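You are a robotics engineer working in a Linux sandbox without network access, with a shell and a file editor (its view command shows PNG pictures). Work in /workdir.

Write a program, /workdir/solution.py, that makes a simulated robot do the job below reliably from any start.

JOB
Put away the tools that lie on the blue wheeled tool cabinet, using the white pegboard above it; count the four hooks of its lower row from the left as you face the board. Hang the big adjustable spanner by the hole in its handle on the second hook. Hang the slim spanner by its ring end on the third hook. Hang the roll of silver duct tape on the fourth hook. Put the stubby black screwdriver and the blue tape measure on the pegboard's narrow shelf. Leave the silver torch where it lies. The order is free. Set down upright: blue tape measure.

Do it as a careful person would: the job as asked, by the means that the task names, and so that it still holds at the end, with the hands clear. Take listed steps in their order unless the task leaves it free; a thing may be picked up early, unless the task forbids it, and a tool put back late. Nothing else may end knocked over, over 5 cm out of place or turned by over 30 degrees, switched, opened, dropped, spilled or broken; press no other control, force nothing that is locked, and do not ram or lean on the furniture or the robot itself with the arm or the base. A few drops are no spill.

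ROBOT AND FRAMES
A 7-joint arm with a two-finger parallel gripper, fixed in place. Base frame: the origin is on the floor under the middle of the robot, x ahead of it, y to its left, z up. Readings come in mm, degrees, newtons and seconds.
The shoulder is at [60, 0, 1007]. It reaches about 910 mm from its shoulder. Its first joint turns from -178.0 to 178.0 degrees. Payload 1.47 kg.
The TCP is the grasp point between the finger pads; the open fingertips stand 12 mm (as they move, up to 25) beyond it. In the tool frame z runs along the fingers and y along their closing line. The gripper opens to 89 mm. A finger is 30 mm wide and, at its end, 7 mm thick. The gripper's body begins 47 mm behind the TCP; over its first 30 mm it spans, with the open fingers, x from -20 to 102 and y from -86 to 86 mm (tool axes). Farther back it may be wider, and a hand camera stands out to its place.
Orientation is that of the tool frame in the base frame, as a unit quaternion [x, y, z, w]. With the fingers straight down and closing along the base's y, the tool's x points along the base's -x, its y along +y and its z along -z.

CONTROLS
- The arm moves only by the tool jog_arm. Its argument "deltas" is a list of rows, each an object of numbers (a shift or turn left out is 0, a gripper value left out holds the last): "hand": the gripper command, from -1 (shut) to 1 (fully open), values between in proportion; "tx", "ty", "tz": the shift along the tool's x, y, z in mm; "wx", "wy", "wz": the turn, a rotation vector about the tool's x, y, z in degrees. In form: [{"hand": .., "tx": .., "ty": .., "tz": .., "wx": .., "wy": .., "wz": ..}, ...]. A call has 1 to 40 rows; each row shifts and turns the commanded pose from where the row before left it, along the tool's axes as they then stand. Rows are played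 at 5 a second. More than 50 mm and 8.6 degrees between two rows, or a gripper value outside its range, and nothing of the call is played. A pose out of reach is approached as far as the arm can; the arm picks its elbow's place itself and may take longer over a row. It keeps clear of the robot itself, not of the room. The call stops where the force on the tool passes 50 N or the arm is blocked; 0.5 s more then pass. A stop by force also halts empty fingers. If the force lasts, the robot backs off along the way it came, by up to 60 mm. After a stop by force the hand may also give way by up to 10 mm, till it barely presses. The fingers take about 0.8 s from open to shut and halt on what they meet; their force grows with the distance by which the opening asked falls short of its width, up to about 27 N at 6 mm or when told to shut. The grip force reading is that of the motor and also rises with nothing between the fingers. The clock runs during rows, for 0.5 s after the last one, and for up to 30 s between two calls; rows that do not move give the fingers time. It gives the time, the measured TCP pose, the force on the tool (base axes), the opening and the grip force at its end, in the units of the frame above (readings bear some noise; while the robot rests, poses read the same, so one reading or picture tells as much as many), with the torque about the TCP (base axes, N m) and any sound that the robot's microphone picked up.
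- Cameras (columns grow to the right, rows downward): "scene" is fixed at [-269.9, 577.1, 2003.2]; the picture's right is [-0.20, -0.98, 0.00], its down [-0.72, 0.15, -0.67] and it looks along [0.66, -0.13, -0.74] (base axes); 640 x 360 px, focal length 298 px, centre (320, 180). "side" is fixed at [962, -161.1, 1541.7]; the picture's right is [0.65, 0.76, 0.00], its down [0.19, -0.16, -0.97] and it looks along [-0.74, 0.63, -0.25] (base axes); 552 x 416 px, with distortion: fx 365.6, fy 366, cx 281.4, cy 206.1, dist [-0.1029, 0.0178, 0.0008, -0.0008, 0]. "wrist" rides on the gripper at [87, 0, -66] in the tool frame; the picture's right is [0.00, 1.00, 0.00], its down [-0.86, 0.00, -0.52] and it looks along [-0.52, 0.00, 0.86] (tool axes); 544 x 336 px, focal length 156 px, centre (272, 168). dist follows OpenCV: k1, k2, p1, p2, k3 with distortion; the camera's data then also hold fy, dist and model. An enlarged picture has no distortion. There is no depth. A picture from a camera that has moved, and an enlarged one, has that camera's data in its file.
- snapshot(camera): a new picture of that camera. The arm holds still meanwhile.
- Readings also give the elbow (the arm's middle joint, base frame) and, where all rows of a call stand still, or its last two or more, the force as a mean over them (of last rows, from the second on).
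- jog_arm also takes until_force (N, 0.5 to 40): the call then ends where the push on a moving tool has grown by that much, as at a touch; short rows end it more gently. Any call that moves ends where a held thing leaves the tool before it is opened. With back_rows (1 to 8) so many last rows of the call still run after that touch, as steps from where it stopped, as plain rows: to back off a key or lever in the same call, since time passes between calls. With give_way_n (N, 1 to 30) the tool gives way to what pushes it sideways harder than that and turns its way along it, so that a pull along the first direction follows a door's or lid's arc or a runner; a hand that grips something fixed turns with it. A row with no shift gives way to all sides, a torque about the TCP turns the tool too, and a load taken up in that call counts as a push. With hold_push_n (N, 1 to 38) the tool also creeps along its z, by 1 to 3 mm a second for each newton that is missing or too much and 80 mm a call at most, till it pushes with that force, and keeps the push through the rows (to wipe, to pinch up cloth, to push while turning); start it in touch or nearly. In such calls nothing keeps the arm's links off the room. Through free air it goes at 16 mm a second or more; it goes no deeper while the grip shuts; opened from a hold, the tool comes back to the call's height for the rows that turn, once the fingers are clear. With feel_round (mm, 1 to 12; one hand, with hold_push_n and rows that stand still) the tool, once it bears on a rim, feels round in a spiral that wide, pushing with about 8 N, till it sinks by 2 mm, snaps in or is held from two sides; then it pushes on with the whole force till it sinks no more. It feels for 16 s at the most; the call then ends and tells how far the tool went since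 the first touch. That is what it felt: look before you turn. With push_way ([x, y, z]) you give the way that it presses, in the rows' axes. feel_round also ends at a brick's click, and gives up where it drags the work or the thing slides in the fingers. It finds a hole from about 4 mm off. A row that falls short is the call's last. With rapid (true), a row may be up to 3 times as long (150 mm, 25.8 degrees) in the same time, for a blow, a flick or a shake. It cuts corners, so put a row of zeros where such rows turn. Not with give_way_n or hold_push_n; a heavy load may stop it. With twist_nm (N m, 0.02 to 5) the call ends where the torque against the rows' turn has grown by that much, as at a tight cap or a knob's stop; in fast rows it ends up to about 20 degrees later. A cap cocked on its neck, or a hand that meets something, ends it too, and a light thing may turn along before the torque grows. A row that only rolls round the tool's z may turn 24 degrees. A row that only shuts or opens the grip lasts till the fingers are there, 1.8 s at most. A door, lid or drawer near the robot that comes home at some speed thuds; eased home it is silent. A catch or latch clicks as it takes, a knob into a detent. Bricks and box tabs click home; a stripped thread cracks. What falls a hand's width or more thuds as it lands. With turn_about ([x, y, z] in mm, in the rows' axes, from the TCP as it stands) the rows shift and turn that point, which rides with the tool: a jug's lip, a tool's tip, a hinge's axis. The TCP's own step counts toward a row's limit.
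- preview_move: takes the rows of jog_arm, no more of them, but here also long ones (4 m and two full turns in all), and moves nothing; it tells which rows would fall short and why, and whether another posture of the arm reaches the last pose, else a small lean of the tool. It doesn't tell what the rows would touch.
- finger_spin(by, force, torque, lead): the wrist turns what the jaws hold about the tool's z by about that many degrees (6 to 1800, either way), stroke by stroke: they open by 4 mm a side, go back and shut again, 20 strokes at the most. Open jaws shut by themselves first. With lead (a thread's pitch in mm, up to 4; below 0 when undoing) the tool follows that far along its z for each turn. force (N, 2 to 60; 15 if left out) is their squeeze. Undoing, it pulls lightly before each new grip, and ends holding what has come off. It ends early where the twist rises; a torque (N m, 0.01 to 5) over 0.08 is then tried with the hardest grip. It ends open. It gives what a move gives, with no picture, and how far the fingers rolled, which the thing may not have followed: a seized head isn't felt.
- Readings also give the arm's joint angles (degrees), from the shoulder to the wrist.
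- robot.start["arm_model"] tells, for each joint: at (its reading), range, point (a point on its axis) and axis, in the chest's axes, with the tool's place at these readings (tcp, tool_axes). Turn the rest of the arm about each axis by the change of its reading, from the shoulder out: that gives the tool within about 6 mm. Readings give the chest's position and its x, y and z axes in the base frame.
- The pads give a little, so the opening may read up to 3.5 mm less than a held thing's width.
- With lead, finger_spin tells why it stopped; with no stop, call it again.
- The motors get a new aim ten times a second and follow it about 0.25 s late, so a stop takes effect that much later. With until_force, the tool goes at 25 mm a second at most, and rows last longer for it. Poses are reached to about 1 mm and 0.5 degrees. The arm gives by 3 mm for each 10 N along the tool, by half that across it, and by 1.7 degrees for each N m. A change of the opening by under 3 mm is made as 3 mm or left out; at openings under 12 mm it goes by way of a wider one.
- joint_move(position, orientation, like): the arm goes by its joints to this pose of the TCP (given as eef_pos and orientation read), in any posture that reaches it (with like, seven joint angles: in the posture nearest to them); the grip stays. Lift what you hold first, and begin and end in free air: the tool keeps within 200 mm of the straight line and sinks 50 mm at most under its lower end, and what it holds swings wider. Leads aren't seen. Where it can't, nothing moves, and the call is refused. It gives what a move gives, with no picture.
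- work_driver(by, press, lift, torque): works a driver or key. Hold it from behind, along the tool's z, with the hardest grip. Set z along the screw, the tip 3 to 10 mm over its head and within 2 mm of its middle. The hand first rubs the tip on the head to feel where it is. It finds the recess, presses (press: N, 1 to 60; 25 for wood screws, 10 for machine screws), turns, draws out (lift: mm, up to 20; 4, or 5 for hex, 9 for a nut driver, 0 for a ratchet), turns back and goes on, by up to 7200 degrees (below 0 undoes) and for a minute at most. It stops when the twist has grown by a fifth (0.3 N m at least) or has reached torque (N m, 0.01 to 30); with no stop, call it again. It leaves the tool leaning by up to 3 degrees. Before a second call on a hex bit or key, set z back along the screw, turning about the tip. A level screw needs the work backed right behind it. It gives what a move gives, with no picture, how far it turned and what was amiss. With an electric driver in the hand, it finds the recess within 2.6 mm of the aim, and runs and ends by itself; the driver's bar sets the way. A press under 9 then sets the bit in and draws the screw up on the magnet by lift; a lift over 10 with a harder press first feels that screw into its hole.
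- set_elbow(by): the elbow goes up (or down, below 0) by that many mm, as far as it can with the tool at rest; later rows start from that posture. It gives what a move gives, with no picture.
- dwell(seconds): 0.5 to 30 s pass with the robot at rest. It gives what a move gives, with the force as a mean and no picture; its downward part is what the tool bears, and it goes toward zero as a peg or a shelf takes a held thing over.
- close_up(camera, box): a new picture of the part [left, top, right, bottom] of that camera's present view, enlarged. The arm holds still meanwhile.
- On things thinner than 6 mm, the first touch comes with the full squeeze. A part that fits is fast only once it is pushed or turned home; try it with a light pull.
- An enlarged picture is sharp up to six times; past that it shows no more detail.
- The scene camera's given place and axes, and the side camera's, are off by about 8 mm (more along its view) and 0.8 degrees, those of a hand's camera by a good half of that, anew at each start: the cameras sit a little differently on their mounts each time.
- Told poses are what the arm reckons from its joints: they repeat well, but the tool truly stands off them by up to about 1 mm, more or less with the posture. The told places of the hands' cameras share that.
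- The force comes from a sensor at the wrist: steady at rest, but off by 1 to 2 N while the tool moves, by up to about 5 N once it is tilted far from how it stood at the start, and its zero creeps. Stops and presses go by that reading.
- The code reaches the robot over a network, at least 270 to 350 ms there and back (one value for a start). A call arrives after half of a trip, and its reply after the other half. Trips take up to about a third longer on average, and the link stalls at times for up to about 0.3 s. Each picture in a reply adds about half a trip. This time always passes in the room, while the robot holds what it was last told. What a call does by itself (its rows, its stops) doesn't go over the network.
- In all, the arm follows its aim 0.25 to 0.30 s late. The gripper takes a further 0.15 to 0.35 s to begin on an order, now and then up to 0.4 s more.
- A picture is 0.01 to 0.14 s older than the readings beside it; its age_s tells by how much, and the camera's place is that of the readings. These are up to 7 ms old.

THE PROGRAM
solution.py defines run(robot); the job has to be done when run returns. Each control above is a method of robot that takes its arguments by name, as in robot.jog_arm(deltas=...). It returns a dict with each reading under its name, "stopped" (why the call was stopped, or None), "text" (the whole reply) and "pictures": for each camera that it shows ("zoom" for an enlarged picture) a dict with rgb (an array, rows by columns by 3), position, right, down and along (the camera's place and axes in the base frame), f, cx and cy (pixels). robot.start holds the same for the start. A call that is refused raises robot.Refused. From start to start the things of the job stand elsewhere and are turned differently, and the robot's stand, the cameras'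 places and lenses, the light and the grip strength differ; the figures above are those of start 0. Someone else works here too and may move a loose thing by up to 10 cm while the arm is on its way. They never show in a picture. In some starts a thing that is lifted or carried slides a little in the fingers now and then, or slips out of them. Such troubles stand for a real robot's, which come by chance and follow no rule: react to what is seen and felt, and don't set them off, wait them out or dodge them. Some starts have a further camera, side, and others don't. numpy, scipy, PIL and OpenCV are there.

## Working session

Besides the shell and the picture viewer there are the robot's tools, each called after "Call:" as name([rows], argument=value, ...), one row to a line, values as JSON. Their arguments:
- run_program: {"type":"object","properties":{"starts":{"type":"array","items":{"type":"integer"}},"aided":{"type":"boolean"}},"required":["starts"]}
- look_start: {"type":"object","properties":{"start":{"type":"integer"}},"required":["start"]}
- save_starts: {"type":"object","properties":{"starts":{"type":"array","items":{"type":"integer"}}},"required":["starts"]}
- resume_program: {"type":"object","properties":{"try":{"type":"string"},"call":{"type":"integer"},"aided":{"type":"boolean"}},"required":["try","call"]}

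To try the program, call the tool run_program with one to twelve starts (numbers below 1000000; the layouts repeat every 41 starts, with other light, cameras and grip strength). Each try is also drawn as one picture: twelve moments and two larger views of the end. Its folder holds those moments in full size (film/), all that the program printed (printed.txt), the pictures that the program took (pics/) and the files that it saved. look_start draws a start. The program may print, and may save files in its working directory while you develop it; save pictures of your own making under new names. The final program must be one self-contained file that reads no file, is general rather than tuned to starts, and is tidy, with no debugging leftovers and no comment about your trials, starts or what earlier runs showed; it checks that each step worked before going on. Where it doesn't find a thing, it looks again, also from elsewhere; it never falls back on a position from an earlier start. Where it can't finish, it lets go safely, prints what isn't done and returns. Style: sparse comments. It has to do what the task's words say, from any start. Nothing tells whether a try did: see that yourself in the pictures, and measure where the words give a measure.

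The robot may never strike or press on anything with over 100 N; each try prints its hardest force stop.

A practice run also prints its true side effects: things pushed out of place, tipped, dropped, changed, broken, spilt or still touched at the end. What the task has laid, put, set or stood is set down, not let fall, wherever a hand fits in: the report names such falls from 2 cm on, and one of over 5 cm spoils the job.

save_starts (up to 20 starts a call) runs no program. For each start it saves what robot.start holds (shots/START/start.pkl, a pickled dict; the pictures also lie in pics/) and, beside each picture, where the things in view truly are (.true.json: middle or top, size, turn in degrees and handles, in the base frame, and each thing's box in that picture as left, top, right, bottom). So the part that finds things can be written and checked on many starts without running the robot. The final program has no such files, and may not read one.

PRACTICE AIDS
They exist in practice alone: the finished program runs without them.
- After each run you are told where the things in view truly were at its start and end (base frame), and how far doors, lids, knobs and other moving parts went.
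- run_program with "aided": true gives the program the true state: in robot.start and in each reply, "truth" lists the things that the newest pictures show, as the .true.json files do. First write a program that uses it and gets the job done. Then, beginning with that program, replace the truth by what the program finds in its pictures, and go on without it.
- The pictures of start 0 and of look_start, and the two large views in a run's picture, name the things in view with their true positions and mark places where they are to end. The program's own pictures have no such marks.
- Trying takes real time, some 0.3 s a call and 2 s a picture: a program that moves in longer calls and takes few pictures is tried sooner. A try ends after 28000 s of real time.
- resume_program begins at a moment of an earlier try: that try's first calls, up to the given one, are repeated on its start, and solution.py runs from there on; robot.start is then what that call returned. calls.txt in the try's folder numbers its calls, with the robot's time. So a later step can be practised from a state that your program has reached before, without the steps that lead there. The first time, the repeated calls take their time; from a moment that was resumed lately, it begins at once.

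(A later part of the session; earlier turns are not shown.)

```bash
cd /workdir/dev; cat src/40_things.py src/50_find.py
```

```text
# ---------------------------------------------------------------- the things

Grip = namedtuple("Grip", "pose width opening cost final")


def hand_at(point, closing, approach):
    return frame(point, axes(approach, np.cross(closing, approach)))


def low_grip(x, floor, reach, width, lean, side):
    """A grip across a lying thing at x, with the fingertips' lowest corner on the floor given."""
    a = np.radians(lean)
    hand = hand_at((0, 0, 0), side * Y, (-np.sin(a), 0, -np.cos(a)))
    ahead = np.clip(reach / np.tan(2 * a), -15, 15) if lean else 0
    corner = 15 * np.sign(hand[2, 0]) if lean else 0
    return frame((x + ahead, 0, floor)) @ hand @ frame((corner, 0, -finger_tip(width)))


def both_sides(points, heights, count):
    return np.vstack([wall(side, heights, count, BRIGHT) for side in (points, np.array(points)[::-1] * (1, -1))])


def hook_bend(hook):
    return hook + (0, -HOOK_REACH, 0)


def onto_shelf(pose):
    return [frame((0, -70, 55)) @ pose, frame((0, 0, 32)) @ pose, pose]


class Thing:
    """A tool's shape in its own frame, and where it was last seen."""
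    handy = 0

    def __init__(self):
        self.pose, self.placed, self.tries = None, False, 0

    @property
    def telltale(self):
        """The part to look at while it is held."""
        return self.balls[:, :3]

    @property
    def middle(self):
        return self.edges[:, :3].mean(0)

    def looks(self):
        """The ways it may lie on the mat: its edges and its pose before any shift or yaw."""
        return [(self.edges, frame((0, 0, MAT + self.height)))]

    def blocks(self):
        found = []
        yaw = heading(self.pose[:, 0] if abs(self.pose[2, 0]) < 0.7 else self.pose[:, 1])
        for low, high, corner in self.boxes:
            points = moved(turn(2, -yaw) @ self.pose, grid(*zip(low, high)))
            part = block(points.min(0), points.max(0))
            part[:3], part[6], part[7] = spin(2, yaw) @ part[:3], yaw, corner * (self.pose[2, 2] > 0.9)
            found.append(part)
        return found


class Spanner(Thing):
    """Its frame lies in the hole, with x along the handle."""
    telltale = np.array([(-8, 0, 0), (55, 0, 0)])
    leeway = (1.5, 1.5, 4, 4, 3, 2)

    def looks(self):
        edges, rest = type(self).edges, frame((0, 0, MAT + self.height))
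        return [(edges, rest), (placed(np.diag([1, -1, 1, 1]), edges), rest)]

    def grips(self):
        return [Grip(low_grip(self.balance + shift, 0.5 - self.height, 5, self.width, lean, side), self.width, opening,
                     abs(lean - 20) * 1.5 + abs(shift) * 3 + (42 - opening) * 2, side > 0)
                for lean in range(-30, 51, 10) for shift in (0, -12, 10, -24) for side in (1, -1)
                for opening in (self.width + 22, self.width + 10)]

    def goals(self, hooks):
        """From where it shows against the mat: over the hook's tip, round the bend and down the shank."""
        bend = hook_bend(hooks[self.hook])
        found = []
        for tilt in (58, 50, 42):
            stations = [(bend + (0, -130, -70), 76), (bend + TIP_WAY * (TIP_LENGTH + 22), tilt), (bend + TIP_WAY * 7, tilt),
                        (bend + (0, 0, 1), 34), (bend + (0, 8, 0), self.end[1] + 3), (bend + (0, self.end[0], -1), self.end[1])]
            found.append(([frame(p, spin(0, -a) @ axes(-Y, -Z)) for p, a in stations], (58 - tilt) * 4))
        return found


class BigSpanner(Spanner):
    name, hook = "adjustable spanner", 1
    height, width, balance, play, end = 4.5, 22.0, 101.0, 3.2, (9, 13)
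    boxes = [((-12, -13, -4.5), (135, 13, 5), 0), ((128, -29, -4.5), (196, 27, 11), 15)]
    balls = np.array([(x, 0, 0, 12) for x in range(0, 130, 18)]
                     + [(x, y, 3, 12) for x in (145, 165, 184) for y in (-17, 0, 15)], float)
    edges = np.vstack([
        wall(arc(5.5, 360, 0), (3.5, 3.5), 4, BRIGHT), wall(arc(11.2, 90, 270), (2.5, 0), 4, BRIGHT),
        both_sides([(0, -11), (30, -10.4), (60, -10), (90, -10), (108, -10.8), (124, -12.8)], (2.5, 0), 8),
        wall([(139.5, -17.3), (153.5, -22.3), (161.5, -27.3), (171.5, -28.3), (190.5, -13.3)], (9, 2), 3, BRIGHT),
        wall([(190.5, -13.3), (165.5, -3.3), (168.5, 6.7), (195.5, -1.3)], (9, 9), 2, BRIGHT),
        wall([(195.5, 2), (188.5, 16.7), (183.5, 20.7), (160.5, 26.7), (141.5, 23.7), (133.5, 20.7)], (9, 2), 4, BRIGHT)])


class SlimSpanner(Spanner):
    name, hook = "slim spanner", 2
    height, width, balance, play, end = 4.0, 13.0, 82.0, 4.7, (20, 3)
    boxes = [((-11, -11, -4), (140, 11, 5), 0), ((133, -15, -4), (165, 15, 5), 10)]
    balls = np.array([(x, 0, 0, 11) for x in range(0, 140, 17)] + [(150, 0, 0, 15)], float)
    edges = np.vstack([
        wall(arc(7, 360, 0), (4, 4), 4, BRIGHT), wall(arc(10.5, 50, 310), (4, 2), 5, BRIGHT),
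        both_sides([(12, -7.2), (20, -6.5), (45, -6.3), (90, -6.9), (118, -7.7), (134, -9.5)], (1, 0), 8),
        wall([(140, -11), (149, -14.5), (157, -13), (163, -6)], (2, 0), 2, BRIGHT),
        wall([(162, -3.5), (149, -6), (145, 0), (147, 6), (159, 10)], (2, 2), 2, BRIGHT),
        wall([(158, 13), (150, 15.5), (142, 14.5), (136, 10.5)], (2, 0), 2, BRIGHT)])


class DuctTape(Thing):
    name, hook, height = "duct tape", 3, 24.0
    leeway = (3, 3, 4, 4, 4, 0)
    boxes = [((-58, -58, -24), (58, 58, 24), 58)]
    balls = np.array([(*(spin(2, a) @ (47, 0, z)), 14) for a in range(0, 360, 24) for z in (-12, 12)])
    edges = np.vstack([wall(arc(57.5, 0, 360), (24, -24), 10, BRIGHT), wall(arc(57.5, 0, 360), (24, 24), 8, BRIGHT),
                       wall(arc(38.5, 360, 0), (24, 24), 10, BRIGHT)])

    def grips(self):
        found = []
        for around, lean, side in grid(range(0, 360, 15), range(-40, 41, 10), (1, -1)):
            approach = spin(0, lean) @ -Z
            hand = hand_at(np.array([46.5, 0, 12]) - approach * (8 + abs(lean) / 6), side * X, approach)
            found.append(Grip(turn(2, around) @ hand, 22, 48, abs(lean) * 4, True))
        return found

    def goals(self, hooks):
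        x, _, z = hooks[self.hook]
        found = []
        for roll in range(0, 360, 15):
            R = spin(0, 90) @ spin(2, roll)
            found.append(([frame((x, y, z + up), R) for y, up in ((-150, 5), (-72, 5), (-56, -16), (-56, -34))], 0))
        return found


class ShelfThing(Thing):
    leeway = (7, 7, 2, 1, 3, 10)

    def goals(self, hooks):
        """Places on the shelf, clear of where the spanners hang."""
        found = []
        for yaw in self.shelf_yaws:
            balls = carried(turn(2, yaw), self.balls)
            low, high = (balls[:, :2] - balls[:, 3:]).min(0), (balls[:, :2] + balls[:, 3:]).max(0)
            for x, y in grid((0, -35, 35, -205, 205), (0, -8, 8)):
                play = (SHELF_DEPTH - high[1] + low[1]) / 2 - abs(y)
                aside = min(abs(x - hooks[n][0]) for n in (1, 2)) - (high[0] - low[0]) / 2
                if play > 2 and aside > 35:
                    cost = max(14 - play, 0) * self.fussy + abs(y) + max(55 - aside, 0) * 2 + (abs(x) > 100) * self.outer
                    for roll, pitch in self.cants:
                        R = spin(2, yaw) @ spin(1, pitch) @ spin(0, roll)
                        T = frame((*((x, SHELF_Y + y) - (low + high) / 2), SHELF_Z + self.height), R)
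                        found.append((onto_shelf(T), cost + 2 * abs(roll) + 3 * abs(pitch)))
        return found


class Screwdriver(ShelfThing):
    name, height, fussy, outer, handy = "screwdriver", 16.5, 5, 30, 180
    shelf_yaws = [side * a + b for a in (20, 32, 42, 48, 53) for side in (1, -1) for b in (0, 180)]
    cants = grid((0, -13, 13), (0, -8, 8))
    boxes = [((-22, -18, -16.5), (36, 18, 17), 5), ((30, -4, -4), (73, 4, 4), 0)]
    balls = np.array([(-7, 0, 0, 16.5), (6, 0, 0, 16.5), (22, 0, 0, 14), (45, 0, 0, 4), (58, 0, 0, 4), (69, 0, 0, 3)], float)
    edges = np.vstack([lathe([(-18, 16), (-10, 17.5), (8, 17.5), (21, 13.5), (29, 14.5)], 4, ANY),
                       lathe([(35, 2.8), (55, 2.8)], 3, BRIGHT), lathe([(58, 2.8), (66, 2.3)], 1, ANY),
                       wall([(-20, 10), (-22, 0), (-20, -10)], (8, -8), 2, ANY), wall([(32, -10), (32, 10)], (9, 0), 1, ANY)])

    def grips(self):
        return [Grip(low_grip(2, 6.5 - self.height, 10, 35, lean, side), 35, opening, abs(lean) * 0.3 + (62 - opening) * 3, True)
                for lean in range(-70, 71, 10) for side in (1, -1) for opening in (62, 48)]

    def goals(self, hooks):
        """Where the hand has no room to lean aside, the blade may lie on the shelf's lip."""
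        return super().goals(hooks) + [(onto_shelf(frame((x, -35, SHELF_Z + self.height + 1), spin(2, yaw) @ spin(1, pitch))), 250 + pitch)
                                       for x, yaw, pitch in grid((0, -35, 35, -205, 205), (-70, -90, -110), (0, 6))]


class TapeMeasure(ShelfThing):
    name, height, fussy, outer = "tape measure", 33.5, 10, 0
    shelf_yaws, cants = range(0, 360, 10), [(0, 0)]
    boxes = [((-36, -16, -33.5), (36, 16, 33.5), 3)]
    balls = np.array([(x, y, z, 9) for x, z in ((-27, -24), (0, -24), (27, -24), (-26, 2), (26, 2), (-15, 20), (15, 20))
                      for y in (-7, 7)], float)
    edges = np.vstack(
        [placed(turn(0, 90), wall([(36, -32), (35, -12), *arc(34.5, 0, 180, (-0.8, -0.8)), (-34.5, -32), (36, -32)],
                                  (-14.7, 14.7), 14, ANY))]
        + [placed(frame((-1.5, 0, 0)) @ turn(0, a), wall(arc(27.5, 0, 360), (15, 18), 9, BLUE, True)) for a in (90, -90)]
        + [placed(frame((-1.5, 0, 0)) @ turn(1, 40.5), wall(arc(1, 0, 360) * (10, 8), (35, 37.5), 4, BLUE, True))])

    def looks(self):
        return super().looks() + [(self.edges, frame((0, 0, MAT + 18), spin(0, a))) for a in (90, -90)]

    def grips(self):
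        found = []
        for lean, side in grid(range(-90, 91, 10), (1, -1)):
            approach = spin(1, lean) @ -Z
            found += [Grip(hand_at(-8 * approach, side * Y, approach), 30, opening, abs(lean) * 0.3 + (60 - opening) * 3, True)
                      for opening in (60, 46)]
            approach = spin(0, lean) @ -Z
            found.append(Grip(hand_at(-5 * Z - 3 * approach, side * X, approach), 71, OPEN, 50 + abs(lean) * 0.3, True))
        return found


class Torch(Thing):
    name, height = "torch", 22.0
    boxes = [((-84, -17, -22), (35, 17, 17), 0), ((30, -23, -22), (84, 23, 23), 0)]
    edges = np.vstack([lathe([(-80, 15), (22, 15), (46, 22), (80, 22)], 8, BRIGHT),
                       wall([(-83, 10), (-83, -10)], (9, 0), 1, BRIGHT), wall([(83, -14), (83, 14)], (15, 0), 1, BRIGHT)])


# ---------------------------------------------------------------- finding things

SCALE = 2.0


def mat_map(views, cabinet, height, channel):
    """What all the views agree on at a height over the cabinet: how bright or how blue it is there."""
    half, layers = CABINET + 16, []
    for view in views:
        tones, seen = view.flat(cabinet @ frame((0, 0, height)), half, SCALE, view.tones(1))
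        if seen.sum() > 500:
            value = tones[..., 0] - np.percentile(tones[..., 0][seen], 30) if channel == BRIGHT else tones[..., 1] * 3.5
            layers.append(np.where(seen, np.clip((value - 0.3) / 0.45, 0, 1), np.nan))
    return np.nan_to_num(np.fmin.reduce(layers + [np.full(seen.shape, np.nan)]), nan=0.3).astype(np.float32)


def peaks(score, count):
    tops = np.argwhere(score == ndimage.maximum_filter(score, 13))
    return tops[np.argsort(-score[tuple(tops.T)])[:count]]


def bright_seeds(edges, rest, views, cabinet):
    """Likely poses of a thing with bright parts, by sliding its outline over the mat."""
    edges = placed(rest, edges[edges[:, 16] == BRIGHT])
    bright = cv2.GaussianBlur(mat_map(views, cabinet, edges[:, 2].mean(), BRIGHT), (0, 0), 0.7)
    middle = edges[:, :3].mean(0) * (1, 1, 0)
    spots = np.vstack([edges[:, :3] - middle + (edges[:, 12:13] + d) * edges[:, 9:12] for d in (-2.5, 3.5)])
    size, yaws, scores = int(np.linalg.norm(spots[:, :2], axis=1).max() / SCALE) + 2, np.arange(0, 360, 4), []
    for yaw in yaws:
        cells = np.round(spots @ spin(2, yaw)[:2].T / SCALE).astype(int) + size
        kernel = np.zeros((2 * size + 1,) * 2, np.float32)
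        np.add.at(kernel, (cells[:, 1], cells[:, 0]), np.repeat([1, -1], len(edges)))
        scores.append(cv2.filter2D(bright, -1, kernel, borderType=cv2.BORDER_REPLICATE))
    scores = np.array(scores)
    found = []
    for row, column in peaks(scores.max(0), 3):
        for flip in (0, 180):
            spot = np.array([column, row]) * SCALE - CABINET - 16
            found.append(cabinet @ frame((*spot, 0), spin(2, yaws[scores[:, row, column].argmax()] + flip)) @ frame(-middle) @ rest)
    return found


def blue_seeds(edges, rest, views, cabinet):
    """Likely poses of a thing with blue parts, from the blue that is not the cabinet's rim."""
    found = []
    for view in views:
        blue = np.minimum(view.tones(1)[..., 1], 0.3) * view.free
        rays = view.rays(np.argwhere(blue > 0.13)[:, ::-1]) @ view.pose[:3, :3].T
        low, high = (moved(inv(cabinet), view.eye + rays * (z - view.eye[2]) / np.minimum(rays[:, 2:], -1e-3))[:, :2]
                     for z in (MAT + RIM_HEIGHT / 2, MAT + 38))
        keep = (np.abs((np.abs(low) - CABINET).max(1) + 5) > 16) & (np.abs(high) < CABINET + 10).all(1)
        found.append((high[keep], np.full(keep.sum(), 1 / view.f ** 2)))
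    spots, weights = (np.concatenate(part) for part in zip(*found))
    counts = np.histogram2d(*spots.T, [np.arange(-h - 12, h + 13, 4) for h in CABINET], weights=weights)[0]
    seeds = []
    for cell in peaks(ndimage.gaussian_filter(counts, 4), 2):
        tries = grid(range(-28, 29, 4), range(-28, 29, 4), range(0, 360, 12))
        poses = cabinet @ frame(np.c_[tries[:, :2] + cell * 4 - CABINET - 10, tries[:, :1] * 0], spin(2, tries[:, 2])) @ rest
        near = [v for v in views if agreement(edges, poses[len(poses) // 2][None], [v], 3, True)[1] > 0.2][:3]
        if near:
            seeds += list(poses[np.argsort(-agreement(edges[::2][:len(edges) // 8 * 4], poses, near, 3.5, True)[0])[:3]])
    return seeds


def on_mat(edges, pose, views, spread=4.0):
    """The best fit near a pose, sliding and turning on the mat."""
    pivot = frame(at(pose, edges[:, :3].mean(0)))
    views = [v for v in views if agreement(edges, pose[None], [v], 3, True)[1] > 0.1]
    if not views:
        return Sighting(pose, 0, 0)
    return settle(edges, pose, views, (spread, spread, 0, 0, 0, spread), True, pivot, crowd=int(40 * spread))


def search(thing, views, cabinet):
    """The best sighting of a thing anywhere on the mat, and the edges it shows."""
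    found = [(Sighting(None, 0, 0), thing.edges)]
    for edges, rest in thing.looks():
        seeds = (blue_seeds if BLUE in edges[:, 16] else bright_seeds)(edges, rest, views, cabinet)
        if seeds:
            rough = agreement(edges, np.array(seeds), views, 3, True)[0]
            found += [(on_mat(edges, seeds[n], views), edges) for n in np.argsort(-rough)[:3] if rough[n] > 0.6 * rough.max()]
        if max(f[0].score for f in found) > 0.6 and not isinstance(thing, Spanner):
            break
    return max(found, key=lambda f: f[0].score)


def without(views, things):
    """The views with some things blanked out."""
    views = [copy.copy(view) for view in views]
    for view in views:
        view.free, view.blurred = view.free.copy(), {}
        for thing in things:
            _, pixels, seen = outline(thing.edges, thing.pose[None], view, 3)
            if (seen > 0).mean() > 0.4:
                cv2.fillConvexPoly(view.free, cv2.convexHull(np.clip(pixels[seen > 0], -3000, 3000).astype(np.int32)), 0)
    return views


def hook_edges(prongs, reach):
    """A hook's frame lies on the board, level with its bend."""
    parts = []
    for x in prongs:
        bend = np.array([x, -reach, 0])
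        parts += [rod((x, -10, (10 - reach) * 0.07), bend, 2.3, 5), rod(bend + 2 * TIP_WAY, bend + TIP_LENGTH * TIP_WAY, 2.3, 3)]
    return np.vstack(parts)


HOOK_ROW = np.vstack([hook_edges(HOOK_XS[1:3], HOOK_REACH), hook_edges(HOOK_XS[3] + np.array([-11.5, 11.5]), HOOK_REACH + 11)])
RIM = np.vstack([wall(grid((-1, 1), (-1, 1))[order] * (CABINET - inset), (MAT + RIM_HEIGHT, MAT), 40, BLUE)
                 for order, inset in (([0, 2, 3, 1, 0], 0), ([0, 1, 3, 2, 0], RIM_WIDTH))])


def find_hook_row(views, hole):
    """The middle of the lower row, from its three free hooks and the lattice they sit in; also a score."""
    x, z = hole + (PEG_PITCH / 2, HOOK_RISE)
    cells = grid(range(-3, 4), [0], range(-4, 5)) + np.round(np.array([-x, 0, SHELF_Z + 190 - z]) / PEG_PITCH)
    tries = cells * PEG_PITCH + (x, 0, z)
    score = agreement(HOOK_ROW, frame(tries), views, 2, True)[0]
    return tries[score.argmax()], score.max()
```

```bash
cd /workdir/dev; cat src/60_plan.py src/65_scout.py
```

```text
# ---------------------------------------------------------------- planning

LET_GO = 13
SHELF_TOP = block((-268, -94, SHELF_Z - 9), (268, 0, SHELF_Z))
Plan = namedtuple("Plan", "cost grip postures goal")
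Move = namedtuple("Move", "cost thing plan turning")


def board_blocks(hooks):
    z = hooks[1][2]
    blocks = [block((-2000, 18, 0), (2000, 500, 3000)), block((-455, 0, 1118), (455, 100, 1800)),
              block((-268, -94, SHELF_Z - 9), (268, 0, SHELF_Z - 7)), block((-268, -96, SHELF_Z - 9), (268, -91, SHELF_Z + 15)),
              block((-455, -125, z + 90), (455, 0, 1800)), block((165, -75, z - 65), (228, 0, 1800)),
              block((-428, -98, z - 110), (-308, 0, z + 25))]
    for (x, _, z), half, reach in zip(hooks[1:], (3, 3, 14), (84, 84, 96)):
        blocks += [block((x - half, -reach + 8, z - 8), (x + half, 0, z + 3)),
                   block((x - half, -reach, z), (x + half, 12 - reach, z + 20))]
    return blocks


def cabinet_blocks(cabinet):
    """The mat comes first."""
    x, y = CABINET
    blocks = [block((-x, -y, 0), (x, y, MAT)), block((-x, -y - 45, 0), (x + 70, y, MAT - 25))]
    for s in (-1, 1):
        blocks += [block((s * (x - 4) - 4, -y, 0), (s * (x - 4) + 4, y, MAT + RIM_HEIGHT)),
                   block((-x, s * (y - 4) - 4, 0), (x, s * (y - 4) + 4, MAT + RIM_HEIGHT))]
    for part in blocks:
        part[:3], part[6] = at(cabinet, part[:3]), heading(cabinet[:, 0])
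    return blocks


def stand_off(hand):
    """A pose before a grip, with the fingers above anything on the mat."""
    back = hand @ frame((0, 0, -65))
    lowest = moved(back, [(-15, 0, 25), (15, 0, 25)])[:, 2].min()
    return frame((0, 0, max(MAT + 85 - lowest, 10))) @ back


def lifting(hand):
    """The way up with a thing: off the mat first, then back and over the others."""
    return [frame((0, 0, 25)) @ hand, frame((*(-65 * hand[:2, 2]), 82)) @ hand]


def tightness(gap):
    return np.where(gap > 1.5, 400 / (np.maximum(gap, 0) + 1) + np.clip(14 - gap, 0, None) * 3, np.inf)


def sweep(poses, balls, blocks):
    """The least gap along each of several paths."""
    poses = np.asarray(poses)
    spots = carried(poses, balls)
    spots = np.concatenate([spots, (spots[..., 1:, :, :] + spots[..., :-1, :, :]) / 2], -3)
    return gaps(spots, blocks).min((-1, -2))


class Planner:
    """Chooses a grip that suits both the place where a thing lies and the one it goes to."""

    def __init__(self, robot):
        self.arm = Arm(robot)
        self.cabinet = frame((0, CABINET_Y, 0))
        self.hooks = np.outer(HOOK_XS, X) + (SHELF_Z + 190) * Z
        self.things = [BigSpanner(), SlimSpanner(), DuctTape(), Torch(), TapeMeasure(), Screwdriver()]

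    def loose(self, but=None):
        return [b for t in self.things if t is not but and t.pose is not None for b in t.blocks()]

    def blocks(self, but=None):
        return cabinet_blocks(self.cabinet) + board_blocks(self.hooks) + self.loose(but)

    def in_reach(self, poses):
        wrist = at(self.arm.room @ np.asarray(poses), (0, 0, -WRIST[2]))
        return (np.linalg.norm(wrist - SHOULDER, axis=-1) < 715).all(-1)

    def picks(self, thing, pose):
        """The grips that fit where the thing lies, with their costs."""
        blocks, found = self.blocks(thing), []
        for grip in thing.grips():
            hand = pose @ grip.pose
            if abs(hand[2, 1]) > 0.1 or hand[2, 2] > -0.3:
                continue
            path, balls = [stand_off(hand), hand, *lifting(hand)], hand_balls(grip.opening)
            low = carried(hand, balls)
            if (low[:, 2] - 1.25 * low[:, 3]).min() > MAT - 2 and self.in_reach(path):
                brush = sweep(path[2:] @ inv(grip.pose), thing.balls, blocks) < 0
                found.append((grip.cost + tightness(sweep(path, balls, blocks[1:])) + 150 * brush, grip))
        return sorted((f for f in found if np.isfinite(f[0])), key=lambda f: f[0])

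    def mat_goals(self, thing):
        """Free places on the mat, at best with the thing in line with the robot."""
        me, found = at(inv(self.arm.room), SHOULDER)[:2], []
        middle = (thing.balls[:, :3].min(0) + thing.balls[:, :3].max(0)) / 2 * (1, 1, 0)
        for x, y, off in grid(range(-240, 241, 60), range(-150, 91, 40), range(-160, 181, 20)):
            spot = at(self.cabinet, (x, y, MAT + thing.height))
            T = frame(spot, spin(2, heading(me - spot[:2]) + thing.handy + off)) @ frame(-middle)
            if (np.abs(moved(inv(self.cabinet) @ T, thing.balls[:, :3])[:, :2]) < CABINET - 50).all():
                found.append(([frame((0, 0, up)) @ T for up in (85, 30, 0)], 2 * abs(off) + 0.3 * abs(x) + 0.6 * abs(y + 30)))
        return found

    def best_goal(self, thing, hold, width, goals, bound=np.inf):
        """The best of the goals for a thing held so: its cost, its path and the postures to begin it in."""
        blocks, best = self.blocks(thing), (bound, None, None)
        paths = np.array([path for path, _ in goals])
        costs = np.array([cost for _, cost in goals], float)
        near = np.flatnonzero(self.in_reach(paths @ hold))
        hands = paths[near] @ hold
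        leaving = hands[:, -1:] @ frame(np.outer((0, -30, -60), Z))
        gap = np.min([sweep(hands, hand_balls(width), blocks[1:]), sweep(leaving, hand_balls(min(width + LET_GO, OPEN)), blocks[1:]),
                      sweep(paths[near], thing.balls, self.loose(thing)) - 8], 0)
        gap[sweep(leaving, hand_balls(width), [SHELF_TOP]) < 0] = 0
        for cost, n in sorted(zip(costs[near] + tightness(gap), near)):
            if cost >= best[0]:
                break
            first, _, strain = self.arm.postures(list(paths[n] @ hold), blocks)
            if len(first) and cost + strain.min() < best[0]:
                best = (cost + strain.min(), list(paths[n]), (first, strain))
        return best

    def plan(self, thing, goals, final=True):
        blocks, best = self.blocks(thing), Plan(np.inf, None, None, None)
        for cost, grip in self.picks(thing, thing.pose):
            if cost >= best.cost:
                break
            if final and not grip.final:
                continue
            hand = thing.pose @ grip.pose
            first, _, strain = self.arm.postures([stand_off(hand), hand, lifting(hand)[1]], blocks)
            if len(first):
                cost += strain.min()
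                rest, path, _ = self.best_goal(thing, grip.pose, grip.width, goals, best.cost - cost)
                if path:
                    best = Plan(cost + rest, grip, (first, strain), path)
        return best

    def next_move(self, thing):
        """Straight to its place, or first to a handier spot on the mat if that is much easier."""
        goals, pose = thing.goals(self.hooks), thing.pose
        direct = self.plan(thing, goals)
        if direct.cost > 300:
            first = self.plan(thing, self.mat_goals(thing), False)
            if first.cost + 80 < direct.cost:
                thing.pose = first.goal[-1]
                cost, thing.pose = max(first.cost, self.plan(thing, goals).cost) + 80, pose
                if cost < direct.cost:
                    return Move(cost, thing, first, True)
        return Move(direct.cost, thing, direct, False)


# ---------------------------------------------------------------- looking round

class Scout(Planner):
    """Finds the furniture and the things with the hand's camera."""

    def __init__(self, robot):
        super().__init__(robot)
        self.eyes = Eyes(self.arm)

    @property
    def on_the_mat(self):
        return [thing for thing in self.things if not thing.placed]

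    def keep_clear(self, of_board=0):
        self.arm.blocks = self.blocks() + [block((-350, -445, 0), (350, 0, MAT + 68)), block((-900, -of_board, 0), (900, 50, 2000))]

    def find_bearings(self):
        arm, robot = self.arm, self.arm.robot
        for attempt in range(3):
            picture = robot.snapshot(camera="scene")["pictures"]["scene"]
            cabinet, score = find_cabinet(View(picture), np.eye(4), 1300, 5.0, range(0, 180, 4))
            if score > 0.5:
                break
            arm.shift((0, 0, 80), until_force=10)
        else:
            raise Trouble("the cabinet was not found")
        if cabinet[:3, 1] @ cabinet[:3, 3] < 0:
            cabinet = cabinet @ turn(2, 180)
        arm.room = cabinet @ inv(self.cabinet)
        self.keep_clear(180)
        arm.reach([aimed((x, y, 1400), at(self.cabinet, MAT * Z), roll=roll)
                   for roll in (0, 180) for y in (-470, -400) for x in (0, 100, -100)])
        cabinet, score = find_cabinet(self.eyes.look(), self.cabinet, 440, 2.5, (-3, 0, 3))
        if score > 0.5:
            arm.room = arm.room @ cabinet @ inv(self.cabinet)
        for aside in (0, 35, -35):
            if self.find_board(at(inv(arm.room), SHOULDER)[0] * 0.4 + aside):
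                return
        raise Trouble("the pegboard's hooks were not found")

    def find_board(self, x):
        """Five views of the holes fix the board and the camera's mount."""
        arm, views = self.arm, []
        self.keep_clear(130)
        for across, rise, roll in ((0, 0, 0), (-90, 0, -55), (110, 0, 0), (0, 40, 55), (-110, -30, 0)):
            arm.reach([aimed((x + across, y, z + rise), (x - across * 0.4, 0, 1420 - rise), roll=roll * k, raise_by=25)
                       for k in (1, 0.7, 0.3) for y, z in ((-270, 1440), (-300, 1410), (-340, 1380))])
            views.append(self.eyes.look())
        room, mount, hole, misfit = fit_board(views, arm.room)
        if misfit > 0.9:
            return False
        for view in views:
            view.pose = inv(room) @ view.told @ mount
        middle, score = find_hook_row(views, hole)
        if score < 0.2:
            return False
        arm.room, self.eyes.mount = room @ frame(middle * X), mount
        self.hooks[:, 2] = middle[2]
        return True

    def mat_views(self, side, nearer):
        """Enlarged views of the whole mat from over one half of it."""
        eyes = [(side * x, y + nearer, z) for x, y, z in ((150, -360, 1370), (120, -400, 1350), (80, -320, 1370), (150, -300, 1370))]
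        self.keep_clear()
        self.arm.reach([aimed(eye, (side * 160, -200, MAT), up=Y, roll=roll) for roll in (0, -side * 40, side * 40) for eye in eyes])
        parts = (((-30, 337), (-440, -200)), ((-30, 337), (-240, 15)), ((-337, 30), (-440, 15)))
        return [self.eyes.look(grid(side * np.array(xs), ys, (MAT, MAT + 40))) for xs, ys in parts]

    def survey(self):
        """Find what lies on the mat, looking again from elsewhere while something is missing."""
        first = 1 if self.arm.pose[0, 3] > 0 else -1
        for nearer in (0, 90):
            views = self.mat_views(first, nearer) + self.mat_views(-first, nearer)
            rim = settle(RIM, self.cabinet, views, (5, 4, 0, 0, 0, 0.5), True, self.cabinet, (5, 1.5), 150)
            if rim.score > 0.5:
                self.cabinet = rim.pose
            found = []
            for thing in self.on_the_mat:
                seen = on_mat(thing.edges, thing.pose, views) if thing.pose is not None else None
                thing.pose = seen.pose if seen and seen.score > 0.6 else None
                found += [thing] * (thing.pose is not None)
            for thing in [t for t in self.on_the_mat if t.pose is None]:
                seen, edges = search(thing, without(views, found), self.cabinet)
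                if seen.score > 0.48:
                    thing.pose, thing.edges = seen.pose, edges
                    found.append(thing)
            if len(found) == len(self.on_the_mat):
                return

    def others(self, thing):
        return [t for t in self.on_the_mat if t is not thing and t.pose is not None]

    def sight(self, thing, view, spread=3.0):
        return on_mat(thing.edges, thing.pose, without([view], self.others(thing)), spread)

    def close_look(self, thing):
        return self.eyes.look(padded(moved(thing.pose, thing.balls[:, :3]), 24))

    def confirm(self, thing):
        """Make sure that a thing still lies where it was seen."""
        seen = self.sight(thing, self.close_look(thing))
        if seen.score < 0.42:
            raise Moved("it is not where it was seen")
        thing.pose = seen.pose

    def confirm_neighbours(self, thing):
        view = self.eyes.look()
        for other in self.others(thing):
            if np.linalg.norm(at(other.pose, other.middle) - at(thing.pose, thing.middle)) < 280:
                seen = self.sight(other, view)
                if seen.sight > 0.5 and seen.score < 0.3:
                    raise Moved(f"the {other.name} is not where it was seen")

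    def is_in_place(self, thing):
        """Whether it shows where it was let go."""
        seen = settle(thing.edges, thing.pose, [self.close_look(thing)], thing.leeway, False, thing.pose, trust=0.005)
        if seen.score > 0.4:
            thing.pose = seen.pose
        return seen.score > 0.4

    def inspect(self, thing):
        """Look from the front, and if need be from both sides, whether it is in its place."""
        spot = at(thing.pose, thing.middle)
        for aside in (0, 90, -90):
            self.keep_clear()
            self.arm.reach([aimed((spot[0] * k + aside, y, spot[2] + rise), spot, raise_by=22)
                            for k in (1, 0.8, 0.6) for y, rise in ((-260, 70), (-310, 40), (-330, 130))])
            if self.is_in_place(thing):
                return True
        return False
```

```bash
cd /workdir/dev; cat src/70_job.py dbg.py build.sh spy.py fits.py lib.py; ls ../runs; ls
```

```text
# ---------------------------------------------------------------- the job

MOST_TRIES = 8


class Job(Scout):
    def __init__(self, robot):
        super().__init__(robot)
        self.tools = [t for kind in (Screwdriver, TapeMeasure, DuctTape, Spanner) for t in self.things if isinstance(t, kind)]
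        self.hold = None
        self.way_out = []

    def hands(self, path):
        return [T @ self.hold for T in path]

    def held_pose(self):
        return self.arm.pose @ inv(self.hold)

    def set_hold(self, thing, pose):
        self.hold = inv(pose) @ self.arm.pose
        self.arm.load, self.arm.held_width = carried(inv(self.hold), thing.balls), self.arm.width

    def back_out(self):
        way, self.way_out = self.way_out, []
        if way:
            self.arm.jog(way, step=5, until_force=20)

    def pick(self, thing, plan):
        arm, grip = self.arm, plan.grip
        self.keep_clear()
        arm.set_width(grip.opening)
        arm.travel(*plan.postures)
        self.confirm(thing)
        if thing.tries % 2:
            self.confirm_neighbours(thing)
        hand = thing.pose @ grip.pose
        if sweep([stand_off(hand), hand], hand_balls(grip.opening), self.blocks(thing)[1:]) < 0:
            raise Trouble("there is no room for the fingers")
        self.way_out = [stand_off(hand)]
        if arm.jog([stand_off(hand), hand], until_force=6):
            raise Moved("the hand met something on its way down")
        seen = refit(thing.edges, thing.pose, without([self.close_look(thing)], self.others(thing)),
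                     (9, 9, 0, 0, 0, 9), True, frame(at(thing.pose, thing.middle)), 0.25)
        off = untwist(inv(seen.pose @ grip.pose) @ arm.pose)
        if seen.score < 0.15 < seen.sight or np.linalg.norm(off[:3]) > 6:
            raise Moved("it is not between the fingers")
        arm.set_width(0)
        if abs(arm.width - grip.width) > 6:
            arm.set_width(grip.opening)
            raise Moved("the fingers did not close on it as they should")
        thing.pose = arm.pose @ inv(grip.pose @ twist(off * (1, 0, 1, 0, 1, 0)))
        if isinstance(thing, Spanner):
            seen = self.sight(thing, self.eyes.look(padded(moved(thing.pose, thing.telltale), 24)), 1.5)
            thing.pose = seen.pose if seen.score > 0.5 else thing.pose
        self.set_hold(thing, thing.pose)
        thing.pose, self.way_out = None, lifting(arm.pose)[1:]
        arm.jog(lifting(arm.pose))
        self.way_out = []

    def check_hold(self, thing):
        """Look how the thing sits in the fingers now."""
        pose, bright = self.held_pose(), isinstance(thing, Spanner)
        view = self.eyes.look(padded(moved(pose, thing.telltale), 28))
        seen = refit(thing.edges, pose, [view], (7, 0.6, 7, 0.7, 10, 0.7), bright, self.arm.pose, 0.06 if bright else 0.15)
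        self.set_hold(thing, seen.pose)
        return apart(pose, seen.pose)

    def present(self, thing, goals, planned=None):
        """Bring the held thing to where a goal's path begins, and give that path."""
        arm = self.arm
        for _ in range(4):
            path = planned and self.best_goal(thing, self.hold, arm.width, [(planned, 0)], 350)
            _, planned, postures = path if path and path[1] else self.best_goal(thing, self.hold, arm.width, goals)
            if planned is None:
                raise Regrip("it cannot go there as it is held")
            self.keep_clear()
            arm.travel(*postures)
            if max(self.check_hold(thing)) < 3:
                return planned
        raise Regrip("it keeps sliding in the fingers")

    def lower(self, depth):
        """Go down gently till the held thing bears on something."""
        if not self.arm.shift((0, 0, -depth), step=1, until_force=3):
            raise Trouble("nothing takes its weight")

    def let_go(self, thing, pose, placed):
        arm = self.arm
        thing.pose, thing.placed, arm.load = pose, placed, None
        arm.set_width(arm.width + LET_GO)
        self.way_out = [arm.pose @ frame((0, 0, -70)) if placed else stand_off(arm.pose)]
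        self.back_out()

    def carry_in(self, path):
        """Take the held thing along a path to just over its end; a touch near a station shifts the rest."""
        arm, aside = self.arm, np.eye(4)
        self.way_out = [arm.pose]
        for hand in self.hands(path[1:-1]):
            if arm.jog([aside @ hand], until_force=5):
                short = (arm.pose - hand)[:3, 3] * (1, 1, 0)
                aside = frame(short + 2 * unit(short))
                if np.linalg.norm(short) > 12 or arm.jog([aside @ hand], until_force=5):
                    raise Trouble("it met something on the way to its place")
            self.way_out.insert(0, aside @ hand)
        arm.jog([frame((0, 0, 10)) @ aside @ path[-1] @ self.hold], step=4, until_force=4)

    def set_down(self, thing, goals, planned=None, placed=True):
        path = self.present(thing, goals, planned)
        self.carry_in(path)
        self.lower(26)
        pose = self.held_pose()
        if placed and pose[2, 3] > path[-1][2, 3] + 15:
            raise Trouble("it comes to rest too high")
        self.let_go(thing, pose if placed and isinstance(thing, DuctTape) else level(pose, path[-1][2, 3]), placed)

    def thread(self, thing, path):
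        """Lower a spanner's hole over the hook's tip, and feel that it has caught."""
        arm = self.arm
        start, over, through = self.hands(path[:3])
        self.way_out = [start]
        if arm.jog([frame((0, -25, -5)) @ over], step=20) or arm.jog([over], until_force=4) or arm.jog([over]):
            raise Trouble("it met the hook too soon")
        self.way_out.insert(0, over)
        if arm.jog([through], step=2, until_force=3):
            raise Trouble("the hook's tip missed the hole")
        self.way_out.insert(0, through)
        if not arm.shift(path[2][:3, 0] * (thing.play + 4), step=1, until_force=2.5):
            raise Trouble("the hook does not hold it")
        arm.jog([through])

    def ease_along(self, path):
        """Follow a path on the hook, giving way where it binds."""
        arm, relief = self.arm, np.zeros(3)
        free = arm.rest()
        for T in [T for a, b in zip(path, path[1:]) for T in between(a, b, 4, 9)]:
            for _ in range(4):
                stop = arm.jog([frame(relief) @ T @ self.hold], step=2, angle=2.5, until_force=6)
                push = arm.force - free
                if np.linalg.norm(push) > 3:
                    relief += unit(push) * min(0.12 * np.linalg.norm(push), 1)
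                if not stop:
                    break
            else:
                raise Trouble("it binds on the hook")
            self.way_out.insert(0, arm.pose)

    def hang(self, thing, goals, planned):
        path = self.present(thing, goals, planned)
        self.thread(thing, path)
        self.ease_along(path[2:])
        self.lower(thing.play + 6)
        self.let_go(thing, self.held_pose(), True)

    def deliver(self, thing, planned):
        for _ in range(3):
            try:
                return (self.hang if isinstance(thing, Spanner) else self.set_down)(thing, thing.goals(self.hooks), planned)
            except (Lost, Regrip):
                raise
            except Trouble as trouble:
                print(f"{thing.name}: {trouble}")
                self.back_out()
        raise Regrip("it needs a new grip")

    def choose(self):
        """The next move: in the usual order, unless a tool is hemmed in."""
        moves = []
        for thing in self.tools:
            if not thing.placed and thing.pose is not None and thing.tries < MOST_TRIES:
                moves.append(self.next_move(thing))
                if moves[-1].cost < (520 if isinstance(thing, ShelfThing) else 380):
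                    return moves[-1]
        return min((move for move in moves if move.plan.grip), key=lambda move: move.cost, default=None)

    def put_away(self, move):
        thing = move.thing
        thing.tries += 1
        self.pick(thing, move.plan)
        if move.turning:
            return self.set_down(thing, self.mat_goals(thing), move.plan.goal, False)
        self.deliver(thing, move.plan.goal)
        if not self.is_in_place(thing) and not self.inspect(thing):
            thing.placed = False
            raise Moved("it did not stay in its place")

    def recover(self, move, trouble):
        """Get back to an empty hand in free air, and find the things anew if they may have moved."""
        arm, thing = self.arm, move.thing
        try:
            if arm.load is not None:
                self.back_out()
                self.set_down(thing, self.mat_goals(thing), placed=False)
        except Lost:
            pass
        if thing.pose is None:
            arm.set_width(move.plan.grip.opening)
            self.way_out = [arm.pose @ frame((0, 0, -70))] if self.way_out else []
        self.back_out()
        if thing.pose is None or isinstance(trouble, Moved):
            self.survey()
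        if thing.pose is None and not move.turning:
            thing.pose = move.plan.goal[-1]
            thing.placed = self.inspect(thing)
            thing.pose = thing.pose if thing.placed else None

    def work(self):
        self.find_bearings()
        self.survey()
        while move := self.choose():
            try:
                self.put_away(move)
            except Trouble as trouble:
                print(f"{move.thing.name}: {trouble}")
                self.recover(move, trouble)
        for thing in self.tools:
            thing.placed = thing.placed and self.inspect(thing)


def run(robot):
    job = Job(robot)
    try:
        job.work()
    except (Trouble, robot.Refused) as trouble:
        print(f"Stopped: {trouble}")
    left = [thing.name for thing in job.tools if not thing.placed]
    print("Not done: " + ", ".join(left) if left else "All five tools are put away.")

import sys,pickle,time,traceback
LOG={'views':[],'fits':[],'notes':[]};_spy=[None];_job=[None]
def _where(n=2):
    names=[];f=sys._getframe(n);thing=''
    while f and f.f_code.co_name not in('work','run','_run'):
        if not f.f_code.co_name.startswith(('<','_')): names.append(f.f_code.co_name)
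        if not thing and isinstance(f.f_locals.get('other',f.f_locals.get('thing')),Thing): thing=f.f_locals.get('other',f.f_locals.get('thing')).name
        f=f.f_back
    return thing,'<'.join(names)
def _note(*a):
    print('#',*a,file=_spy[0]._log,flush=True)
class Spy:
    def __init__(s,robot,log): s._r=robot;s.start=robot.start;s.Refused=robot.Refused;s._log=log;s._last=robot.start;s._n=0;s._truth=None
    def __getattr__(s,name):
        f=getattr(s._r,name)
        def call(**k):
            s._n+=1
            short={a:(np.round(b,1).tolist() if a in('position','like') else b) for a,b in k.items() if a not in('deltas','orientation')}
            if 'deltas' in k: short['rows']=len(k['deltas']);short['sum']={a:round(sum(r.get(a,0) for r in k['deltas']),1) for a in k['deltas'][0]}
            try: r=f(**k)
            except s.Refused as e:
                s._n-=1;print(name,short,'REFUSED',e,'from',s._last['joint angles'],file=s._log,flush=True);raise
            s._truth=r.get('truth')
            w='<'.join(x for x in _where()[1].split('<') if x not in('jog','call','take'))
            if 'eef_pos' in r:
                s._last=r;extra=[l for l in r['text'].split('\n') if not l.startswith(('time','eef','orient','contact','wrist_t','width','finger_f','joint a','elbow','chest','mean','joints allow','truth'))]
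                room=_job[0].arm.room if _job[0] else np.eye(4)
                print(s._n,'<'.join(w.split('<')[:2]),name,short,'->',r['time'],at(inv(room),r['eef_pos']).round(1).tolist(),np.round(r['joint angles']).astype(int).tolist(),'F',(room[:3,:3].T@r.get('mean force',r['contact_force'])).round(1).tolist(),'w',r['width'],r['stopped'],extra,file=s._log,flush=True)
            else: print(s._n,name,short,file=s._log,flush=True)
            return r
        return call
_look=Eyes.look
def _spied_look(self,points=None):
    v=_look(self,points);v.id=len(LOG['views']);j=_job[0]
    LOG['views'].append(dict(png=cv2.imencode('.png',v.rgb.astype(np.uint8))[1],free=cv2.imencode('.png',v.free.astype(np.uint8))[1],f=v.f,centre=v.centre,told=v.told,pose=v.pose,id=v.id,where=_where(),truth=_spy[0]._truth,room=self.arm.room,tool=self.arm.pose,width=self.arm.width,call=_spy[0]._n,hold=j.hold,hooks=j.hooks.copy(),cabinet=j.cabinet,things={t.name:(t.pose,t.placed) for t in j.things}))
    return v
Eyes.look=_spied_look
_settle=settle
def settle(edges,start,views,spread,signed,*a,**k):
    r=_settle(edges,start,views,spread,signed,*a,**k);w=_where()
    LOG['fits'].append(dict(edges=edges,start=start,views=[getattr(v,'id',-1) for v in views],spread=spread,signed=signed,pose=r.pose,score=r.score,sight=r.sight,where=w))
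    if 'search' not in w[1]: _note('fit',len(LOG['fits'])-1,w[0],'<'.join(w[1].split('<')[:3]),'view',getattr(views[0],'id',-1),f'score {r.score:.2f} sight {r.sight:.2f}',untwist(inv(start)@r.pose).round(1).tolist())
    return r
_search=search
def search(thing,views,cabinet):
    r=_search(thing,views,cabinet)
    if r[0].pose is not None: _note('search',thing.name,f'{r[0].score:.2f}',r[0].pose[:3,3].round(1).tolist(),round(heading(r[0].pose[:,0])),r[0].pose[2,:3].round(1).tolist())
    return r
_init=Job.__init__
def _spied_init(self,robot): _init(self,robot);_job[0]=self
Job.__init__=_spied_init
_choose=Job.choose
def _spied_choose(self):
    t0=time.time();m=_choose(self)
    if m: _note('move',m.thing.name,round(m.cost),'turning' if m.turning else '','grip z',m.plan.grip.pose[:3,2].round(2).tolist(),'w',m.plan.grip.width,m.plan.grip.opening,'goal',m.plan.goal[-1][:3,3].round().tolist(),f'{time.time()-t0:.0f}s')
    return m
Job.choose=_spied_choose
_print=print
def print(*a,**k):
    _print(*a,**k)
    if 'file' not in k and _spy[0]: _print('!!',*a,file=_spy[0]._log,flush=True)
_run=run
def run(robot):
    _spy[0]=Spy(robot,open('spy.txt','w'));t0=time.time()
    try: _run(_spy[0])
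    finally:
        pickle.dump(LOG,open('log.pkl','wb'));_note('real',round(time.time()-t0),'cpu',round(time.process_time()))
#!/bin/sh
cd /workdir/dev
if [ "$1" = final ]; then cat src/*.py > ../solution.py; else cat src/*.py dbg.py > ../solution.py; fi
python3 -m py_compile ../solution.py && rm -rf ../__pycache__ && wc -l ../solution.py
import sys,re
n=0;lo,hi=(int(sys.argv[2]),int(sys.argv[3])) if len(sys.argv)>3 else (0,1e9);short=len(sys.argv)==3
for l in open(sys.argv[1]+'/spy.txt'):
    if l[0].isdigit(): n=int(l.split()[0])
    if not lo<=n<=hi or 'close_up' in l or 'snapshot' in l: continue
    if short and l[0].isdigit() and l.rstrip().endswith('None []'): continue
    l=re.sub(r"'sum': \{(.*?)\}",lambda m:re.sub(r"'\w+': ","",m.group(1)),l.rstrip())
    l=l.replace("'","").replace(' None []','').replace('jog_arm ','').replace(', ',' ').replace('until_force: ','uf').replace('rows: ','r').replace('-0.0','0').replace('.0 ',' ').replace('.0]',']')
    l=re.sub(r'stopped in row (\d+): the force on the tool changed.*',r'STOP \1',l);l=re.sub(r'\[-?\d+( -?\d+){6}\] ','',l) if short else l
    print(l[:260])
exec(open('/workdir/dev/lib.py').read())
L=load_log(sys.argv[1]);ims=[]
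for a in sys.argv[3:]:
    if a[0]=='v':
        v=L['V'][int(a[1:])];im=v.rgb.astype(np.uint8).copy();lab=f"{a} {v.where[0][:5]} {v.where[1][:30]}"
    else:
        f=L['fits'][int(a)];v=L['V'][f['views'][0]]
        im=overlay(v,f['edges'],f['start'],1,False,color=(0,160,255));im=overlay(v,f['edges'],f['pose'],1,False,im=im)
        lab=f"{a} v{v.id} {f['where'][0][:5]} {f['where'][1][:26]} {f['score']:.2f}"
        if f['where'][0] in TRUE and true_centre(v,f['where'][0]) is not None:
            c=true_centre(v,f['where'][0]);off=np.r_[-np.array(TRUE[f['where'][0]][1]),0]
            print(a,f['where'][0],'true centre in fit frame',at(inv(f['pose']),c)-off,'in start frame',at(inv(f['start']),c)-off,'tilt',v.th[TRUE[f['where'][0]][0]]['tilt'])
    cv2.putText(im,lab,(3,14),0,0.5,(0,200,0),1);ims.append(im)
montage(ims,int(sys.argv[2]))
import glob,pickle,json,os,sys,time
exec(''.join(open(f).read() for f in sorted(glob.glob('/workdir/dev/src/*.py'))))
np.set_printoptions(precision=2,suppress=True,linewidth=170)
def truth_of(s):
    th={}
    for f in glob.glob(f'/workdir/shots/{s%41}/pics/*.true.json'):
        for t in json.load(open(f))['things']:
            if 'size' in t: th[t['name']]=t
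    return th
def true_room(th):
    sh=th['pegboard shelf'];R=spin(2,sh['yaw']);o=np.array(sh['top'])*[1,1,0]
    if R[:,1]@o<0:R=spin(2,sh['yaw']+180)
    return frame(o+R[:,1]*48.7,R)
def load_view(d):
    v=View.__new__(View);v.__dict__.update(d);v.rgb=v.rgb.astype(np.float32);v.free=v.free.astype(np.float32);v.blurred={};v.free[max(int(v.centre[1]+BODY_SLOPE*v.f),0):]=0;return v
def montage(ims,cols,name='/workdir/view/m.png',sc=1):
    h=max(i.shape[0] for i in ims);w=max(i.shape[1] for i in ims);rows=(len(ims)+cols-1)//cols
    M=np.zeros((rows*h,cols*w,3),np.uint8)
    for k,i in enumerate(ims): M[k//cols*h:k//cols*h+i.shape[0],k%cols*w:k%cols*w+i.shape[1]]=np.clip(i,0,255)
    if sc!=1: M=cv2.resize(M,None,fx=sc,fy=sc,interpolation=cv2.INTER_AREA)
    cv2.imwrite(name,M[...,::-1])
def datasets():
    for f in sorted(glob.glob('/workdir/runs/*/data.pkl')):
        s=int(f.split('start')[1].split('/')[0]);d=pickle.load(open(f,'rb'))
        for k in ('cal','hooks','survey','close'): d[k]=[load_view(v) for v in d.get(k,[])]
        yield s,d
TRUE={'adjustable spanner':('adjustable spanner',(-91.5,1.3)),'slim spanner':('spanner',(-77,-1)),'duct tape':('duct tape',(0,0)),'screwdriver':('stubby screwdriver',(-26,0)),'tape measure':('tape measure',(0,0)),'torch':('torch',(0,0))}
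def true_pose(thing,th,room):
    nm,off=TRUE[thing.name]
    t=[v for k,v in th.items() if k==nm or (nm=='torch' and nm in k)]
    if not t: return None
    t=t[0]
    return inv(room)@frame((*t['centre'][:2],MAT+thing.height),spin(2,t['yaw']))@frame((*off,0))
def truth_of(s):
    th={}
    for f in glob.glob(f'/workdir/shots/{s%41}/pics/*.true.json'):
        for t in json.load(open(f))['things']:
            if 'size' in t and not (t['name']=='spanner' and t['centre'][2]<950): th[t['name']]=t
    return th
class Fake:
    def __init__(s,n): s.start=pickle.load(open(f'/workdir/shots/{n}/start.pkl','rb'))

def overlay(view,edges,T,sc=2,crop=True,size=0.01,color=(255,0,0),im=None):
    if im is None: im=cv2.resize(view.rgb*(0.6+0.4*view.free[...,None]),None,fx=sc,fy=sc,interpolation=cv2.INTER_CUBIC).clip(0,255).astype(np.uint8)
    i,o,seen=outline(edges,T[None],view,size);p=(i[0]+0.5)*sc-0.5
    for q,s in zip(p,seen[0]):
        if s>0.3 and np.abs(q).max()<1e4: cv2.circle(im,(int(q[0]*8),int(q[1]*8)),9,color,-1,cv2.LINE_AA,3)
    if crop:
        lo=np.clip(p.min(0)-25,0,None).astype(int);hi=(p.max(0)+25).astype(int);im=im[lo[1]:max(hi[1],lo[1]+5),lo[0]:max(hi[0],lo[0]+5)]
    return im
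def fitbox(im,w,h):
    if im.size==0: return np.zeros((h,w,3),np.uint8)
    k=min(w/im.shape[1],h/im.shape[0]);return cv2.resize(im,None,fx=k*0.999,fy=k*0.999,interpolation=cv2.INTER_AREA if k<1 else cv2.INTER_CUBIC)

def load_log(run):
    L=pickle.load(open(glob.glob(f'/workdir/runs/{run}*/log.pkl')[0],'rb'))
    for d in L['views']:
        v=View.__new__(View);v.__dict__.update(d);v.rgb=cv2.imdecode(d['png'],1).astype(np.float32);v.free=cv2.imdecode(d['free'],0).astype(np.float32);v.blurred={}
        v.th={t['name']:t for t in (d['truth'] or []) if 'size' in t and not (t['name']=='spanner' and t['centre'][2]<950)}
        d['v']=v
    L['V']=[d['v'] for d in L['views']]
    return L
def true_centre(v,name):
    t=v.th.get(TRUE[name][0]);return None if t is None else at(inv(v.room),t['centre'])
002_start1
004_start0
005_start0
006_start0
007_start0
008_start1
008_start3
009_start3
010_start18
010_start3
011_start10
011_start11
011_start20
011_start23
011_start27
011_start35
011_start5
012_start4
013_start4
014_start2
015_start2
016_start1
016_start3
016_start4
016_start5
build.sh
cal0.py
collect.py
dbg.py
ex1.py
ex2.py
ex3.py
exlib.py
exp1.py
exp2.py
exph.py
fits.py
kin.py
lib.py
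meas.py
meas2.py
mont.py
shots.py
spy.py
src
summ.py
t_cab.py
t_dbg.py
t_fit.py
t_hook.py
t_pick.py
t_plan.py
t_rim.py
t_room.py
t_scr.py
t_search.py
t_show.py
t_tm.py
x0.npy
zero.py
```

```bash
cd /workdir/dev; python3 fits.py 016_start5 3 46 48 50 52 54 63; cp ../view/m.png ../view/m1.png; python3 fits.py 016_start4 2 61 80 v39 v53
```

```text
46 adjustable spanner true centre in fit frame [-6.84  1.47 -2.68] in start frame [1.17 1.53 2.07] tilt 14
48 adjustable spanner true centre in fit frame [-21.94   0.86   2.31] in start frame [-6.58  1.3  -2.16] tilt 19
50 adjustable spanner true centre in fit frame [-19.42   0.6    0.55] in start frame [-21.83   0.22   2.45] tilt 33
52 adjustable spanner true centre in fit frame [-22.65   0.66   1.84] in start frame [-22.68   0.46   2.8 ] tilt 34
54 adjustable spanner true centre in fit frame [-19.24   0.76   1.83] in start frame [-22.46   1.17   2.38] tilt 33
63 adjustable spanner true centre in fit frame [1.69 0.58 3.43] in start frame [1.69 0.26 3.5 ] tilt 14
61 adjustable spanner true centre in fit frame [-15.65  -1.33  -5.88] in start frame [ 4.35 -1.26 -0.21] tilt 16
80 slim spanner true centre in fit frame [-2.69 -1.61  2.41] in start frame [-0.82 -1.24  0.16] tilt 15
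```

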